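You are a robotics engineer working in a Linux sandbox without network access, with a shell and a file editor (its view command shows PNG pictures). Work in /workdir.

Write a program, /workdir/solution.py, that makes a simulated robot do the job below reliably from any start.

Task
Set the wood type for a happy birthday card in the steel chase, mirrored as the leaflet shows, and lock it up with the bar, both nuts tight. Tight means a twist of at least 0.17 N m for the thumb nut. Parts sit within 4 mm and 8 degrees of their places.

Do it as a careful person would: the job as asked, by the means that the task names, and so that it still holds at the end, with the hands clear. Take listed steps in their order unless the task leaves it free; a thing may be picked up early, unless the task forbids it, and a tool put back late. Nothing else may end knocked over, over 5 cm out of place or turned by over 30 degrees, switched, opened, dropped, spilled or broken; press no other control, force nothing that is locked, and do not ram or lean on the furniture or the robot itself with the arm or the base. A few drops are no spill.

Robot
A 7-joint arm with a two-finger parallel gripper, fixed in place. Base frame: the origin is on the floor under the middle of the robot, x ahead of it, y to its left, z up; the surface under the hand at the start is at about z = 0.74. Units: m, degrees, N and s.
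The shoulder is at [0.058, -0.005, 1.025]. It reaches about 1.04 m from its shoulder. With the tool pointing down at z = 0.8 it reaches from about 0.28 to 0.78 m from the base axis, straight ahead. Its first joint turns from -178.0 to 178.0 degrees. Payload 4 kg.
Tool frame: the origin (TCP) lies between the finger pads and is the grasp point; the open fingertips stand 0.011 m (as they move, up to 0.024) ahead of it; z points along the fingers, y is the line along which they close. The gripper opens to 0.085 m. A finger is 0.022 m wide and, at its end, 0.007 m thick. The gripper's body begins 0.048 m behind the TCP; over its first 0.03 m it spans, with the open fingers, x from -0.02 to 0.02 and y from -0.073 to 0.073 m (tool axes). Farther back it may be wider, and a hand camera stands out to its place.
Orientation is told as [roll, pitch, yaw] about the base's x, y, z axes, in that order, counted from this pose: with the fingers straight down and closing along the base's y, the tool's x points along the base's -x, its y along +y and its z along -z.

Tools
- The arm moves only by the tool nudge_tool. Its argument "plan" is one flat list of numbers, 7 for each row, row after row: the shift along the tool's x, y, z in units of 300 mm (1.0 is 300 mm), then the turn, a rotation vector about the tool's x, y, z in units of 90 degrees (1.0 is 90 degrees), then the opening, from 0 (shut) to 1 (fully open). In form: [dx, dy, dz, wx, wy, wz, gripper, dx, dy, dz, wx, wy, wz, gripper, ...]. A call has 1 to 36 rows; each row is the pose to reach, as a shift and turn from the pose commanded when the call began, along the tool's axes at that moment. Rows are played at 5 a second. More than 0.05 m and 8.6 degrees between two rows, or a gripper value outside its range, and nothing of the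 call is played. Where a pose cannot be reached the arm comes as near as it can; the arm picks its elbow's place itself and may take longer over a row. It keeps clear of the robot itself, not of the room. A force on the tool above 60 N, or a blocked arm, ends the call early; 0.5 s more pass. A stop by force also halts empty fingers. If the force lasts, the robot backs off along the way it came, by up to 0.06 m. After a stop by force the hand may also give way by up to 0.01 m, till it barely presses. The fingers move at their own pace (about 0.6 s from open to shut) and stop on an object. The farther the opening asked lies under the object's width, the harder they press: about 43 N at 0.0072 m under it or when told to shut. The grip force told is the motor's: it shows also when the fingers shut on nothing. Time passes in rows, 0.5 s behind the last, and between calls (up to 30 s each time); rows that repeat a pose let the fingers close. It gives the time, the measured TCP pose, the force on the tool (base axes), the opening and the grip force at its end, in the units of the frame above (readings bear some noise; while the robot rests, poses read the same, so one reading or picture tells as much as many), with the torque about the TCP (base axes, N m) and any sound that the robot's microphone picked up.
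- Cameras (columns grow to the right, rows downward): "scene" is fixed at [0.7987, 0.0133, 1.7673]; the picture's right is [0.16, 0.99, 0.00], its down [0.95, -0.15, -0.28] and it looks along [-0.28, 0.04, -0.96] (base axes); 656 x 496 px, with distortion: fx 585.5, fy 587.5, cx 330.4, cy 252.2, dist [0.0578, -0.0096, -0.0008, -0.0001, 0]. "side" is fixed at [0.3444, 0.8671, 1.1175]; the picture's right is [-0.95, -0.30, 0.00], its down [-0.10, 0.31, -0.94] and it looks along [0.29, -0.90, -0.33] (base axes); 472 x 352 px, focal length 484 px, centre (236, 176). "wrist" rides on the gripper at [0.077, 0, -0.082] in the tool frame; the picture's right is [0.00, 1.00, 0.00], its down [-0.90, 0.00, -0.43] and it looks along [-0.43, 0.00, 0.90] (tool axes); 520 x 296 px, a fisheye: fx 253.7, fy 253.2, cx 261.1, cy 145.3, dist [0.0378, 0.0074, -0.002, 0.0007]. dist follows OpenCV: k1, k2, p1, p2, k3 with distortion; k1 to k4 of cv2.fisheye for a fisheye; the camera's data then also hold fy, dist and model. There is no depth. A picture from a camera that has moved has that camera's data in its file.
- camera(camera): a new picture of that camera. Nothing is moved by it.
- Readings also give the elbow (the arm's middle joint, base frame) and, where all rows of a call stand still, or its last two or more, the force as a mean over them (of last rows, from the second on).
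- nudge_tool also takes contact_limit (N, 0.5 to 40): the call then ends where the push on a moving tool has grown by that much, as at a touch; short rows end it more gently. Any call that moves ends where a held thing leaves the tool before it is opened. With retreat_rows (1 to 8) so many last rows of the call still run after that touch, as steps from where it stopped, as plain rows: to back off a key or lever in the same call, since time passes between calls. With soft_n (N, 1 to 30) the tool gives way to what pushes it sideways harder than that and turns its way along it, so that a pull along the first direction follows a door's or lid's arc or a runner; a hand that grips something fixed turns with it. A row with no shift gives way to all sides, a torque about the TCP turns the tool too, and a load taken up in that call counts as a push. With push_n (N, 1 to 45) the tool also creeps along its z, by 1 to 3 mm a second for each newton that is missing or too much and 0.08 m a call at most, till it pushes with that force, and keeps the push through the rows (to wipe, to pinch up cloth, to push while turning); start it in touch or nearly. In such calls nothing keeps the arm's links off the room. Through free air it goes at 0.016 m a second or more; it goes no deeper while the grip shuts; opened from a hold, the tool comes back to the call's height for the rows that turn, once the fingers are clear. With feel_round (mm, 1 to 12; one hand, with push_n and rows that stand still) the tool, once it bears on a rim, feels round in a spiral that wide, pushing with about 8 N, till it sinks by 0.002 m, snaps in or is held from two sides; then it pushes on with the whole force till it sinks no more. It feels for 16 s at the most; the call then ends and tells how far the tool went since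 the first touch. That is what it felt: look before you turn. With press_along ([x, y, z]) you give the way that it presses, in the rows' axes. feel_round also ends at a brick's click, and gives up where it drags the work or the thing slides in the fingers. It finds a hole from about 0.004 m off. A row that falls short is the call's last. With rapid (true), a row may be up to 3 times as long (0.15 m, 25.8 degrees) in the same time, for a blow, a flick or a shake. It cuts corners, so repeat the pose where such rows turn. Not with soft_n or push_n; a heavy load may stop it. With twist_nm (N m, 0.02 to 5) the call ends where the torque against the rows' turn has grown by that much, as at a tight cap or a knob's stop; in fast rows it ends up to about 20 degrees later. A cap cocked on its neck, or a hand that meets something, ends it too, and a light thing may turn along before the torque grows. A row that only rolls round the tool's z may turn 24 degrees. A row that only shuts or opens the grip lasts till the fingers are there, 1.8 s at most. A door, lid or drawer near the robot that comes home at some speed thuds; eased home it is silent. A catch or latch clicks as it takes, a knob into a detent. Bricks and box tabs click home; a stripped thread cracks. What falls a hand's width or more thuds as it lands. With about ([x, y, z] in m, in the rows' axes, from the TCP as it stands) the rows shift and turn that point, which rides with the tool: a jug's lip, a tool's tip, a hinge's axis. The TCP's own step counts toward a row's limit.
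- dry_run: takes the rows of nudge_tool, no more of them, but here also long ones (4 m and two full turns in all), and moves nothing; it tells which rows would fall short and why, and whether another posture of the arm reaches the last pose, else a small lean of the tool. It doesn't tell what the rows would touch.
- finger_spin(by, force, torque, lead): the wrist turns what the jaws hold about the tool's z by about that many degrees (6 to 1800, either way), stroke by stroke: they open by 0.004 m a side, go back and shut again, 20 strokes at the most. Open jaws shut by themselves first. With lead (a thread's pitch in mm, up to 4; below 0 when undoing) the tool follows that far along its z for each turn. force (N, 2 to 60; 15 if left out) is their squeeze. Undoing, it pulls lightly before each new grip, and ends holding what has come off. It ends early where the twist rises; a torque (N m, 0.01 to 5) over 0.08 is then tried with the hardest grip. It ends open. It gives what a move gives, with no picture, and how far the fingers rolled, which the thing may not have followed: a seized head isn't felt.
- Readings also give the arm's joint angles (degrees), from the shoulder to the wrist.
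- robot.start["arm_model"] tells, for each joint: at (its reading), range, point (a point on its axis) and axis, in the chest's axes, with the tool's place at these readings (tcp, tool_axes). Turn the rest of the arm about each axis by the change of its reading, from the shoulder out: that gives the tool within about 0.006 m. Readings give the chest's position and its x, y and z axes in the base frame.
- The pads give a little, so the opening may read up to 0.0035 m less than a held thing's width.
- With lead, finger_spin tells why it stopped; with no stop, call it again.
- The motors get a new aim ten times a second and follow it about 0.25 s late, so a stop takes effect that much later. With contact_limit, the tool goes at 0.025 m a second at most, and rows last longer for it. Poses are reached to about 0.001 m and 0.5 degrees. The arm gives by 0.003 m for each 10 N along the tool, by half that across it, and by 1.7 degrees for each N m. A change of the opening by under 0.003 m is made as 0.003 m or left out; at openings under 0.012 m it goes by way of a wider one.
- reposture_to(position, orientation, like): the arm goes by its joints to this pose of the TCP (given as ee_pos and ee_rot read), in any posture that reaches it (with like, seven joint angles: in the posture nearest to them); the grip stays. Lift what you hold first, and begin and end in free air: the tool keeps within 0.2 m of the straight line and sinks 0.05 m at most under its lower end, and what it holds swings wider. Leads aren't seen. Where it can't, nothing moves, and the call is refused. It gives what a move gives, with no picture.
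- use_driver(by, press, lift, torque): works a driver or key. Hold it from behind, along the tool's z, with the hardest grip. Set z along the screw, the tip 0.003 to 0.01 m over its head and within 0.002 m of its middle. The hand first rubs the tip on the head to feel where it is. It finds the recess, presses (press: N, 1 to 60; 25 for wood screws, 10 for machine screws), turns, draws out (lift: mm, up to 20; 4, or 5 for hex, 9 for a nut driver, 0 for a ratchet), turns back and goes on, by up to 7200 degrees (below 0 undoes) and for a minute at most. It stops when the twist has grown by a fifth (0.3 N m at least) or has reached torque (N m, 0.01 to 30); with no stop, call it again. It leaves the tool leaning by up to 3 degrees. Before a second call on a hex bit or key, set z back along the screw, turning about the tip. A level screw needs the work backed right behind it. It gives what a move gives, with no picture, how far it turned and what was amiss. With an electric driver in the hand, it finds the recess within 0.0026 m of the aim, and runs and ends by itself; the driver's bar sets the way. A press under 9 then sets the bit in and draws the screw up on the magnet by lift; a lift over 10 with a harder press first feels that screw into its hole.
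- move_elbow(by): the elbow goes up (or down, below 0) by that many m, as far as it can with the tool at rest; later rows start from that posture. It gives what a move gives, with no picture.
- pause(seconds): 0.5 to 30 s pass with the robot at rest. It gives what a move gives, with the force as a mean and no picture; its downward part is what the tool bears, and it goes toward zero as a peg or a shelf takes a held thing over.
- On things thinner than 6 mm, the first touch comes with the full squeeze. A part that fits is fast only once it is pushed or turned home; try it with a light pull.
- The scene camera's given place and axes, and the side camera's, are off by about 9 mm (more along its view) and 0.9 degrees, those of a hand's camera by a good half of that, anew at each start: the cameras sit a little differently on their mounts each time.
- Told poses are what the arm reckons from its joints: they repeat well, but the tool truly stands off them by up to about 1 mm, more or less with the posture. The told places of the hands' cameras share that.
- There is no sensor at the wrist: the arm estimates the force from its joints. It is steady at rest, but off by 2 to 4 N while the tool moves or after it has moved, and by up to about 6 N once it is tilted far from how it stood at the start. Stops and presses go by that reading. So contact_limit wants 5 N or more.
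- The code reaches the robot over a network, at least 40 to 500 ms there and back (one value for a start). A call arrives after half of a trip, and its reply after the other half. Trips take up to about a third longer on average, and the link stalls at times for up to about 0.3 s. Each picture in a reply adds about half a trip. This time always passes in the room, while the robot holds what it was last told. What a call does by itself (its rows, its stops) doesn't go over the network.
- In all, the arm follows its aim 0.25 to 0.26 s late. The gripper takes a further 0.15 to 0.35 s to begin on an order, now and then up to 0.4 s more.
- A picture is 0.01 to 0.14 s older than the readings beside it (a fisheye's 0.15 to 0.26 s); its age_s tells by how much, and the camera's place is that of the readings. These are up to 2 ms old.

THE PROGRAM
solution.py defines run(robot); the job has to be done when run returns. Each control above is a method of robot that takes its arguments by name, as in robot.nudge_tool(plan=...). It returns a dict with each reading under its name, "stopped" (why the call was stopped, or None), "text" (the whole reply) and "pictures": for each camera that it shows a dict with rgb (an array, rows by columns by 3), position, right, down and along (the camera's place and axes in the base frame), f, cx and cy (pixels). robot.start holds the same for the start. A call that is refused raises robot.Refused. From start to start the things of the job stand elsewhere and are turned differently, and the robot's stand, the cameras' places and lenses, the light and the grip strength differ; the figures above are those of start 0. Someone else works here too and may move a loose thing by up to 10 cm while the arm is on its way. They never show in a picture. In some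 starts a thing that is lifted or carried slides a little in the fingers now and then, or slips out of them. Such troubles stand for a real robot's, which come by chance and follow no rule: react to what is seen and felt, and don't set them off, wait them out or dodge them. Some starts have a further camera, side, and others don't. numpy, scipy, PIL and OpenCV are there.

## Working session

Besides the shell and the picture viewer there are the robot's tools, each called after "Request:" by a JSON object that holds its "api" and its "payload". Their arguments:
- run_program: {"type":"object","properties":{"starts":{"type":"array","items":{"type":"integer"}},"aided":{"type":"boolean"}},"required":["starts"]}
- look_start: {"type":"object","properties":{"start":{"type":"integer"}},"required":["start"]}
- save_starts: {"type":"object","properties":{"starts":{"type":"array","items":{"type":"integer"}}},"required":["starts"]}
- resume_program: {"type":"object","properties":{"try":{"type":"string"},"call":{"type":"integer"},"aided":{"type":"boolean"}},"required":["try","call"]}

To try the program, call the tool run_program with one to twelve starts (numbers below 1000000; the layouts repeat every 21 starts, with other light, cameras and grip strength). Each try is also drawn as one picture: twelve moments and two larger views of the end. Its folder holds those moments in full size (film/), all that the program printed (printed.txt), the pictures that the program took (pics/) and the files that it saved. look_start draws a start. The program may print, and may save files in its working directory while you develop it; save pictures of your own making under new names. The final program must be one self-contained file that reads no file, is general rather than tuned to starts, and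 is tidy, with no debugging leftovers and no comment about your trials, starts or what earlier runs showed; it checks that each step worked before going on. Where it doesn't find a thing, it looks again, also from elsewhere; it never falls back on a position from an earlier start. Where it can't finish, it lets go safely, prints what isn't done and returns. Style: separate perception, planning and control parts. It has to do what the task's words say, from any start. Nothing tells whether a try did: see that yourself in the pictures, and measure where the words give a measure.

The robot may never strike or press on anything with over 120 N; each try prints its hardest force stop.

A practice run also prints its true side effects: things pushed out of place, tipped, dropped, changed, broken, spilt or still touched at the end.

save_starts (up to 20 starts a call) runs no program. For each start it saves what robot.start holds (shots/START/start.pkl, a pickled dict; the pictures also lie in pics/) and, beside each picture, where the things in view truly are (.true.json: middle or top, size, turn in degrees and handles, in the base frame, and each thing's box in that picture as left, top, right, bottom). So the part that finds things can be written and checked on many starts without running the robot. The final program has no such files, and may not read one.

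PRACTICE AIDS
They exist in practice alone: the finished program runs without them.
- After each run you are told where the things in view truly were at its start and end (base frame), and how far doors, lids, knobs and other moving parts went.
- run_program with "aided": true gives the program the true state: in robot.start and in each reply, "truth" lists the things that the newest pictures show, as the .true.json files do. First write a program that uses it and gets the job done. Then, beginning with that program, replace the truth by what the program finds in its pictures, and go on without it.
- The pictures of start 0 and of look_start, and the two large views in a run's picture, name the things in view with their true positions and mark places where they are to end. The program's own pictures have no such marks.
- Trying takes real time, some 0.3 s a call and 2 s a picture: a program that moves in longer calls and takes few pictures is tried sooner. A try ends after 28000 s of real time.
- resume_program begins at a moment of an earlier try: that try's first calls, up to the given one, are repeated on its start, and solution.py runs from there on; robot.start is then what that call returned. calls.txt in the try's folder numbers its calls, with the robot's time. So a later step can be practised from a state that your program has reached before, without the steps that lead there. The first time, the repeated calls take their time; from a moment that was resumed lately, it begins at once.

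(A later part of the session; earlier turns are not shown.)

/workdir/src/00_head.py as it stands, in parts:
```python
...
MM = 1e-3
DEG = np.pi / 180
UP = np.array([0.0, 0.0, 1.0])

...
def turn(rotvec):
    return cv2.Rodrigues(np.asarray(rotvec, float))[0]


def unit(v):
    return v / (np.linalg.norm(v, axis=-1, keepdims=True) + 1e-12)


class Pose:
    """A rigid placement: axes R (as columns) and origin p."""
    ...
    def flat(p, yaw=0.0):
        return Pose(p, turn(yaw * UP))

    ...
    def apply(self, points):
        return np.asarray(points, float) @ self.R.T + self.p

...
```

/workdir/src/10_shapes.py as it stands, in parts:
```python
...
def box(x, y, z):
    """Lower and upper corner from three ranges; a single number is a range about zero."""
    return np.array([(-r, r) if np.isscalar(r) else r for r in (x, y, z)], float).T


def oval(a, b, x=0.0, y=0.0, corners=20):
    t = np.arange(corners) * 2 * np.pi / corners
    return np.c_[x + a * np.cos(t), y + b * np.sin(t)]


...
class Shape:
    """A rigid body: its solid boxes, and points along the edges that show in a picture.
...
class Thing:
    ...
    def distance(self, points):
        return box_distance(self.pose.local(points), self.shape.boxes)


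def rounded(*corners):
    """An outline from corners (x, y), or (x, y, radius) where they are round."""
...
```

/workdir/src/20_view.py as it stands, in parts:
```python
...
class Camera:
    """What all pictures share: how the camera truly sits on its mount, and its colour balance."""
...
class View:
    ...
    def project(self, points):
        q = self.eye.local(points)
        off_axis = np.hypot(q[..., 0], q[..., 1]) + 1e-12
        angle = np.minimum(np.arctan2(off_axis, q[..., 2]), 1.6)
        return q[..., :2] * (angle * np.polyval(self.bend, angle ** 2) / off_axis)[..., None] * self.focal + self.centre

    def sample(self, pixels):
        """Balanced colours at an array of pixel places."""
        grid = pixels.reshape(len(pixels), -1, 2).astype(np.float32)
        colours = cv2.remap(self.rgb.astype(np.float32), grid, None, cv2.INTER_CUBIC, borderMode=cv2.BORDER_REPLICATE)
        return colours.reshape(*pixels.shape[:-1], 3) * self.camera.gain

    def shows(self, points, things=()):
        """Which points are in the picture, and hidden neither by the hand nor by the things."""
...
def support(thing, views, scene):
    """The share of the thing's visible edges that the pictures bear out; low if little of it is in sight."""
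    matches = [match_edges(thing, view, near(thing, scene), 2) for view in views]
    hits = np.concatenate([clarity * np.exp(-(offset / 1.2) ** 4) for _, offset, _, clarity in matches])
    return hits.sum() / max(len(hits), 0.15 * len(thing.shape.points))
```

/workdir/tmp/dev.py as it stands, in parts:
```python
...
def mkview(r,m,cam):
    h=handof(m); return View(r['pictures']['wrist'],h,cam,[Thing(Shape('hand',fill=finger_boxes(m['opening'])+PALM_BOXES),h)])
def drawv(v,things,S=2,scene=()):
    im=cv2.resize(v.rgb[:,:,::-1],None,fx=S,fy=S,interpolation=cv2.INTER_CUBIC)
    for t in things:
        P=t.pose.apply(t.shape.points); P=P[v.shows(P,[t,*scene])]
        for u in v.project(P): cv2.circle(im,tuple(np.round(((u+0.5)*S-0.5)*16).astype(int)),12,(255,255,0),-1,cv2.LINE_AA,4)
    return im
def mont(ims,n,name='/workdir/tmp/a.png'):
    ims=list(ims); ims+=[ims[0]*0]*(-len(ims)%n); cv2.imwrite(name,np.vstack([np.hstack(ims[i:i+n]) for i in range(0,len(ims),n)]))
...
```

View /workdir/tmp/a.png

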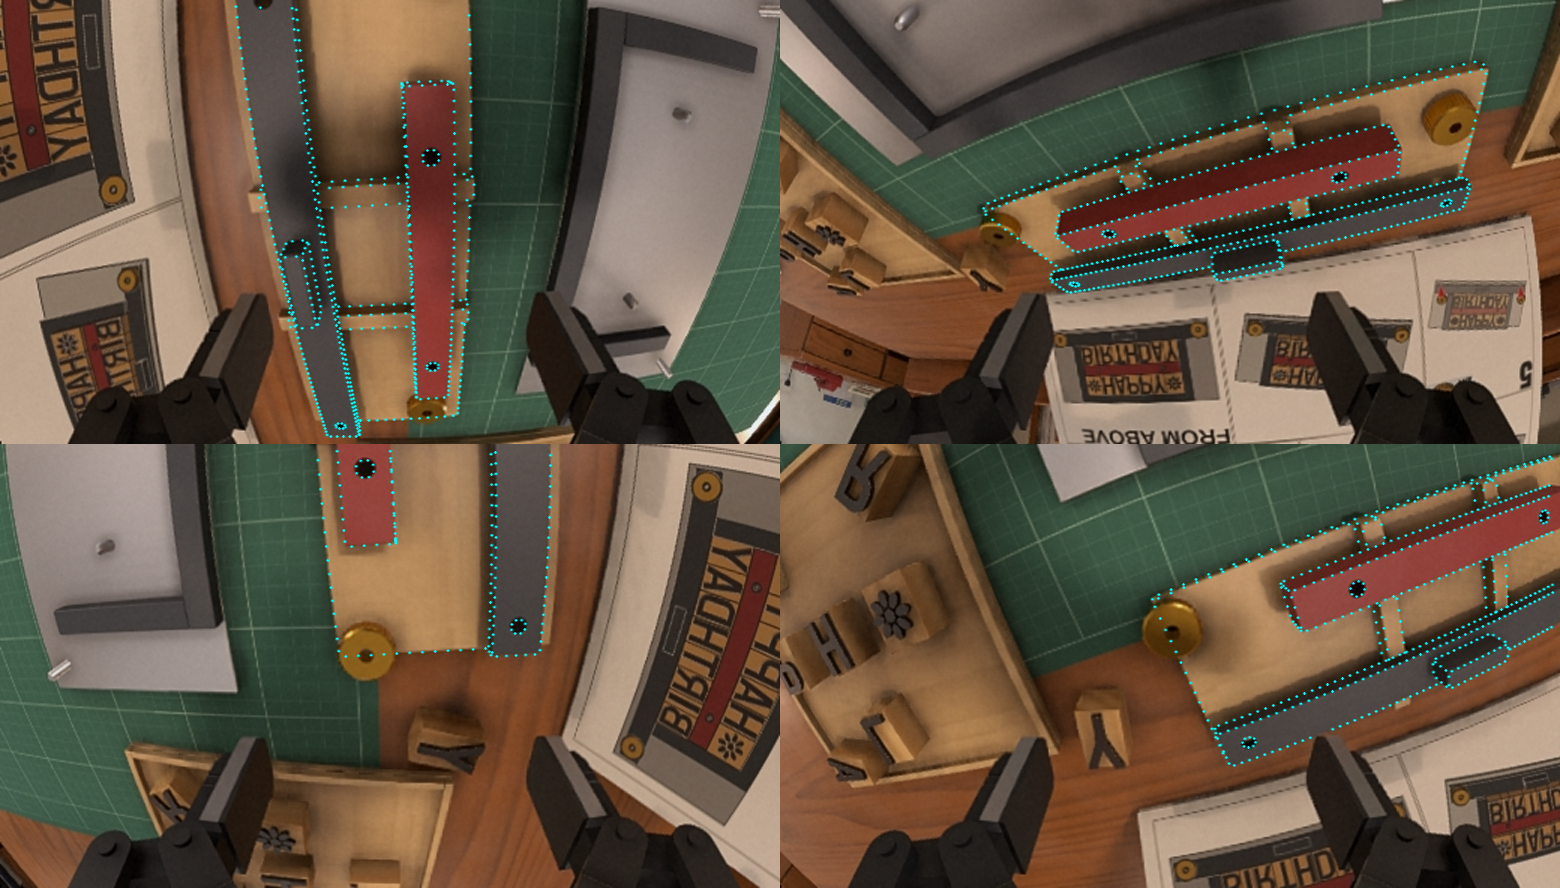

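```bash
cd /workdir; cat >> src/10_shapes.py <<'E'
CHASE = Shape("chase", [box(134.5, 64.5, (0, 6)), box(96.7, (51.2, 64.5), (6, 15.5)),
                        box((83.1, 96.7), (-35.6, 51.2), (6, 15.5)), box((-96.7, -83.1), (-35.6, 51.2), (6, 15.5))],
              [box((x - 3, x + 3), (y - 3, y + 3), (6, top)) for x, y, top in
               [(55, 7, 16), (-55, 7, 16), (119, -48, 22), (-119, -48, 22)]], spacing=5, tint="grey")
SPACER = Shape("spacer", [box(82, 9, (0, 15))], lines=[(oval(3.4, 3.4, x, corners=8), 15) for x in (-55, 55)],
               tint="red")
BAR = Shape("bar", [box(132, 10.9, (0, 6.8)), box(19.4, 4.8, (6.8, 20.5))],
            lines=[(oval(3.45, 3.45, x, corners=8), 6.8) for x in (-119, 119)], tint="grey")
NUT = Shape("nut", fill=[box(10.8, 4.5, (0, 10)), box(8.2, 8.2, (0, 10)), box(4.5, 10.8, (0, 10))], tint="brass",
            lines=[(oval(11.8, 11.8, corners=32), 10), (oval(11.9, 11.9), 0), (oval(3, 3, corners=12), 10)])
TRAY = Shape("tray", [box(92.4, 99.8, (0, 5)), box(92.4, (95.2, 99.8), (5, 11)), box(92.4, (-99.8, -95.2), (5, 11)),
                      box((87.8, 92.4), 95.2, (5, 11)), box((-92.4, -87.8), 95.2, (5, 11))], spacing=10, tint="wood")
BOARD = Shape("board", [box(135, 47.3, (0, 6)), box((30, 40), 47.3, (6, 14)), box((-40, -30), 47.3, (6, 14))],
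              spacing=8, tint="wood")
TUB = Shape("tub", fill=[box(155, 110, (0, 75))], spacing=10, tint="grey",
            lines=[(rounded((155, 110, 25), (155, -110, 25), (-155, -110, 25), (-155, 110, 25)), 75)])
LEAFLET = Shape("leaflet", fill=[box(215, (0, 310), (-60, 0))], spacing=12, tint="grey",
                lines=[(rounded((215, 0), (215, 310), (-215, 310), (-215, 0)), 0)])
LEAFLET_LEAN = turn([60 * DEG, 0, 0])
E
cat > src/30_find.py <<'E'


# =============================================================================
# Perception: searching pictures for things
# =============================================================================

TABLE_COLOUR = np.array([180, 110, 62], np.float32)


def balance(views):
    """The colour gains that give the table top its usual colour."""
    colours = np.vstack([view.rgb[:170:3, ::3].reshape(-1, 3) for view in views]).astype(np.float32)
    brown = (colours[:, 0] > 1.25 * colours[:, 1]) & (colours[:, 0] > 40)
    return TABLE_COLOUR / np.median(colours[brown], 0)


def ramp(x, zero, one):
    return np.clip((x - zero) / (one - zero), 0, 1)


def tint_of(colours, name):
    """How much each colour is that of a material, 0 to 1."""
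    r, g, b = np.moveaxis(colours, -1, 0)
    warm, yellow = (r - b) / (r + 20), (2 * g - r - b) / (r + g + 20)
    if name == "grey":
        return ramp(warm, 0.36, 0.24) * ramp(abs(yellow - 0.02), 0.14, 0.08)
    if name == "wood":
        return ramp(warm, 0.1, 0.25) * ramp(yellow, -0.05, -0.01)
    if name == "brass":
        return np.maximum(ramp(warm, 0.5, 0.62) * ramp(yellow, -0.03, 0.02), ramp(g, 190, 230))
    if name == "red":
        return ramp(yellow, -0.13, -0.2)
    return ramp(warm, 0.3, 0.15) * ramp(yellow, 0.12, 0.2)


class Patch:
    """A grid over a part of the table; its columns run along x, its rows along y."""

    def __init__(self, centre, half, cell):
        counts = np.ceil(np.broadcast_to(half, 2) / cell)
        self.cell = cell
        self.places = np.stack(np.meshgrid(*(c + cell * np.arange(-n, n + 1) for c, n in zip(centre, counts))), -1)

    def at(self, level):
        return np.dstack([self.places, np.full(self.places.shape[:2], level)])

    def rectify(self, view, level, scene):
        """The picture laid on this level, and a weight: 0 out of sight, most where seen from straight above."""
        points = self.at(level)
        coarse = points[::3, ::3]
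        seen = view.shows(coarse.reshape(-1, 3), scene).reshape(coarse.shape[:2])
        seen = ndimage.minimum_filter(seen, 3).repeat(3, 0).repeat(3, 1)[:points.shape[0], :points.shape[1]]
        return view.sample(view.project(points)), seen * unit(view.eye.p - points)[..., 2] ** 8

    def merge(self, views, level, tint, scene):
        """Maps from all views: edge directions (as cosine and sine of twice their angle) and the tint."""
        total, weights = 0, 1e-3
        for view in views:
            colours, weight = self.rectify(view, level, scene)
            dy, dx = np.gradient(colours, axis=(0, 1))
            edge = ((dx + 1j * dy) ** 2).sum(2)
            edge /= abs(edge) + 12 ** 2
            total = total + np.dstack([edge.real, edge.imag, tint_of(colours, tint)]) * weight[..., None]
            weights = weights + weight
        return cv2.GaussianBlur((total / weights[..., None]).astype(np.float32), None, 0.7)

    def peaks(self, score, count, apart):
        """Indices of the highest cells that lie that far apart."""
        tops = np.argwhere(score >= ndimage.maximum_filter(score, int(2 * apart / self.cell) | 1))
        return [tuple(top) for top in tops[np.argsort(-score[tuple(tops.T)])[:count]]]


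def correlate(image, kernel, method=cv2.TM_CCORR):
    half = len(kernel) // 2
    return cv2.matchTemplate(cv2.copyMakeBorder(image, *[half] * 4, cv2.BORDER_CONSTANT), kernel, method)


def stencil(thing, level, cell):
    """What a thing at the origin looks like on the maps of Patch.merge."""
    points = thing.pose.apply(thing.shape.points)
    tangents = thing.shape.tangents @ thing.pose.R.T
    level_edges = (abs(points[:, 2] - level) < 9 * MM) & (abs(tangents[:, 2]) < 0.5)
    points, tangents = points[level_edges], tangents[level_edges]
    grid = Patch((0, 0), np.linalg.norm(points[:, :2], axis=1).max() + 6 * cell, cell).at(3 * MM)
    kernel = np.zeros(grid.shape, np.float32)
    columns, rows = np.round(points[:, :2] / cell).astype(int).T + len(kernel) // 2
    direction = -(tangents[:, 0] + 1j * tangents[:, 1]) ** 2
    np.add.at(kernel, (rows, columns), np.c_[direction.real, direction.imag, 0 * rows] / len(points))
    inside = (thing.distance(grid.reshape(-1, 3)) < 0).reshape(grid.shape[:2])
    around = ndimage.binary_dilation(inside, iterations=5) & ~ndimage.binary_dilation(inside)
    kernel[..., 2] = 0.5 * (inside / inside.sum() - around / around.sum())
    return kernel


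def scan(lying, level, views, patch, scene, count=1, apart=0.02, sweep=np.pi):
    """Likely places (score, thing) of something that lies like this, by its outline at that level."""
    floor = lying.pose.p[2] * UP
    maps = patch.merge(views, level, lying.shape.tint, scene)
    best, best_yaw = np.full(maps.shape[:2], -1.0), np.zeros(maps.shape[:2])
    foot = min(lying.pose.apply(lying.shape.points)[:, 2].min(), TABLE + 0.02) * UP
    for yaw in np.arange(0, sweep, 2 * patch.cell / lying.shape.radius):
        score = correlate(maps, stencil(Thing(lying.shape, Pose.flat(-foot, yaw) @ lying.pose), level - foot[2], patch.cell))
        best_yaw[score > best] = yaw
        best = np.maximum(best, score)
    return [(best[top], Thing(lying.shape, Pose.flat([*patch.places[top], 0], best_yaw[top]) @ lying.pose))
            for top in patch.peaks(best, count, apart)]
E
sed -i 's/^UP = np.array(\[0.0, 0.0, 1.0\])/UP = np.array([0.0, 0.0, 1.0])\nTABLE = 0.740/' src/00_head.py
cat > tmp/t.py <<'E'
exec(open('/workdir/tmp/dev.py').read())
ims=[]
for s in [22,29,30,32,33,39]:
    cam=Camera(); V=[mkview(l[1],l[2],cam) for l in pickle.load(open(f'runs/009_start{s}/log.pkl','rb'))]; cam.gain=balance(V)
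    t0=time.time(); P=Patch((0.6,0),(0.42,0.75),0.004); found=[]; txt=[]
    for sh,R,z,lev,n,sw in [(LEAFLET,LEAFLET_LEAN,8,8,1,2),(CHASE,np.eye(3),0,10,1,2),(TUB,np.eye(3),0,75,1,1),(TRAY,np.eye(3),0,9,2,1),(BOARD,np.eye(3),0,8,1,1),(BAR,np.eye(3),12,19,1,1),(SPACER,np.eye(3),10,25,1,1)]:
        c=scan(Thing(sh,Pose([0,0,TABLE+z*MM],R)),TABLE+lev*MM,V,P,found[:1],n+1,0.08,sw*np.pi)
        for sc,t in c[:n]:
            sp=[.01,.01,.001,.003,.003,.1] if sh not in(BAR,SPACER) else [.01,.01,.005,.05,.05,.1]
            t=fit(t,V,found,sp); found.append(t); txt.append('%s %.2f/%.2f s%.2f'%(sh.name,sc,c[n][0],support(t,V,found)))
    print(s,round(time.time()-t0,1),' | '.join(txt))
    ims+=[drawv(V[i],found,1) for i in (0,3,5)]
mont(ims,3)
E
python tmp/t.py
```

```text
22 9.8 leaflet 0.95/0.86 s0.62 | chase 1.17/0.42 s0.65 | tub 0.54/0.49 s0.35 | tray 1.07/0.46 s0.67 | tray 0.95/0.46 s0.72 | board 0.69/0.43 s0.52 | bar 1.02/0.76 s0.55 | spacer 0.91/0.56 s0.62
29 9.9 leaflet 0.99/0.91 s0.56 | chase 1.04/0.54 s0.51 | tub 0.74/0.54 s0.50 | tray 1.07/0.50 s0.64 | tray 0.90/0.50 s0.64 | board 0.75/0.49 s0.47 | bar 0.92/0.70 s0.51 | spacer 0.94/0.57 s0.44
30 9.4 leaflet 1.06/0.90 s0.59 | chase 1.08/0.49 s0.63 | tub 0.76/0.38 s0.54 | tray 0.94/0.38 s0.62 | tray 0.94/0.38 s0.65 | board 0.69/0.37 s0.48 | bar 0.91/0.68 s0.47 | spacer 0.93/0.56 s0.49
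32 9.4 leaflet 0.99/0.91 s0.60 | chase 1.09/0.43 s0.60 | tub 0.48/0.47 s0.68 | tray 1.01/0.50 s0.62 | tray 0.98/0.50 s0.64 | board 0.56/0.42 s0.42 | bar 1.02/0.76 s0.54 | spacer 0.89/0.57 s0.41
33 9.7 leaflet 0.99/0.83 s0.66 | chase 1.03/0.47 s0.55 | tub 0.66/0.56 s0.57 | tray 1.02/0.47 s0.64 | tray 0.99/0.47 s0.60 | board 0.55/0.42 s0.41 | bar 0.93/0.72 s0.50 | spacer 0.82/0.59 s0.44
39 9.4 leaflet 0.93/0.85 s0.51 | chase 1.06/0.49 s0.45 | tub 0.63/0.54 s0.44 | tray 0.92/0.45 s0.56 | tray 0.91/0.45 s0.61 | board 0.52/0.41 s0.38 | bar 0.86/0.77 s0.51 | spacer 0.97/0.63 s0.61
```

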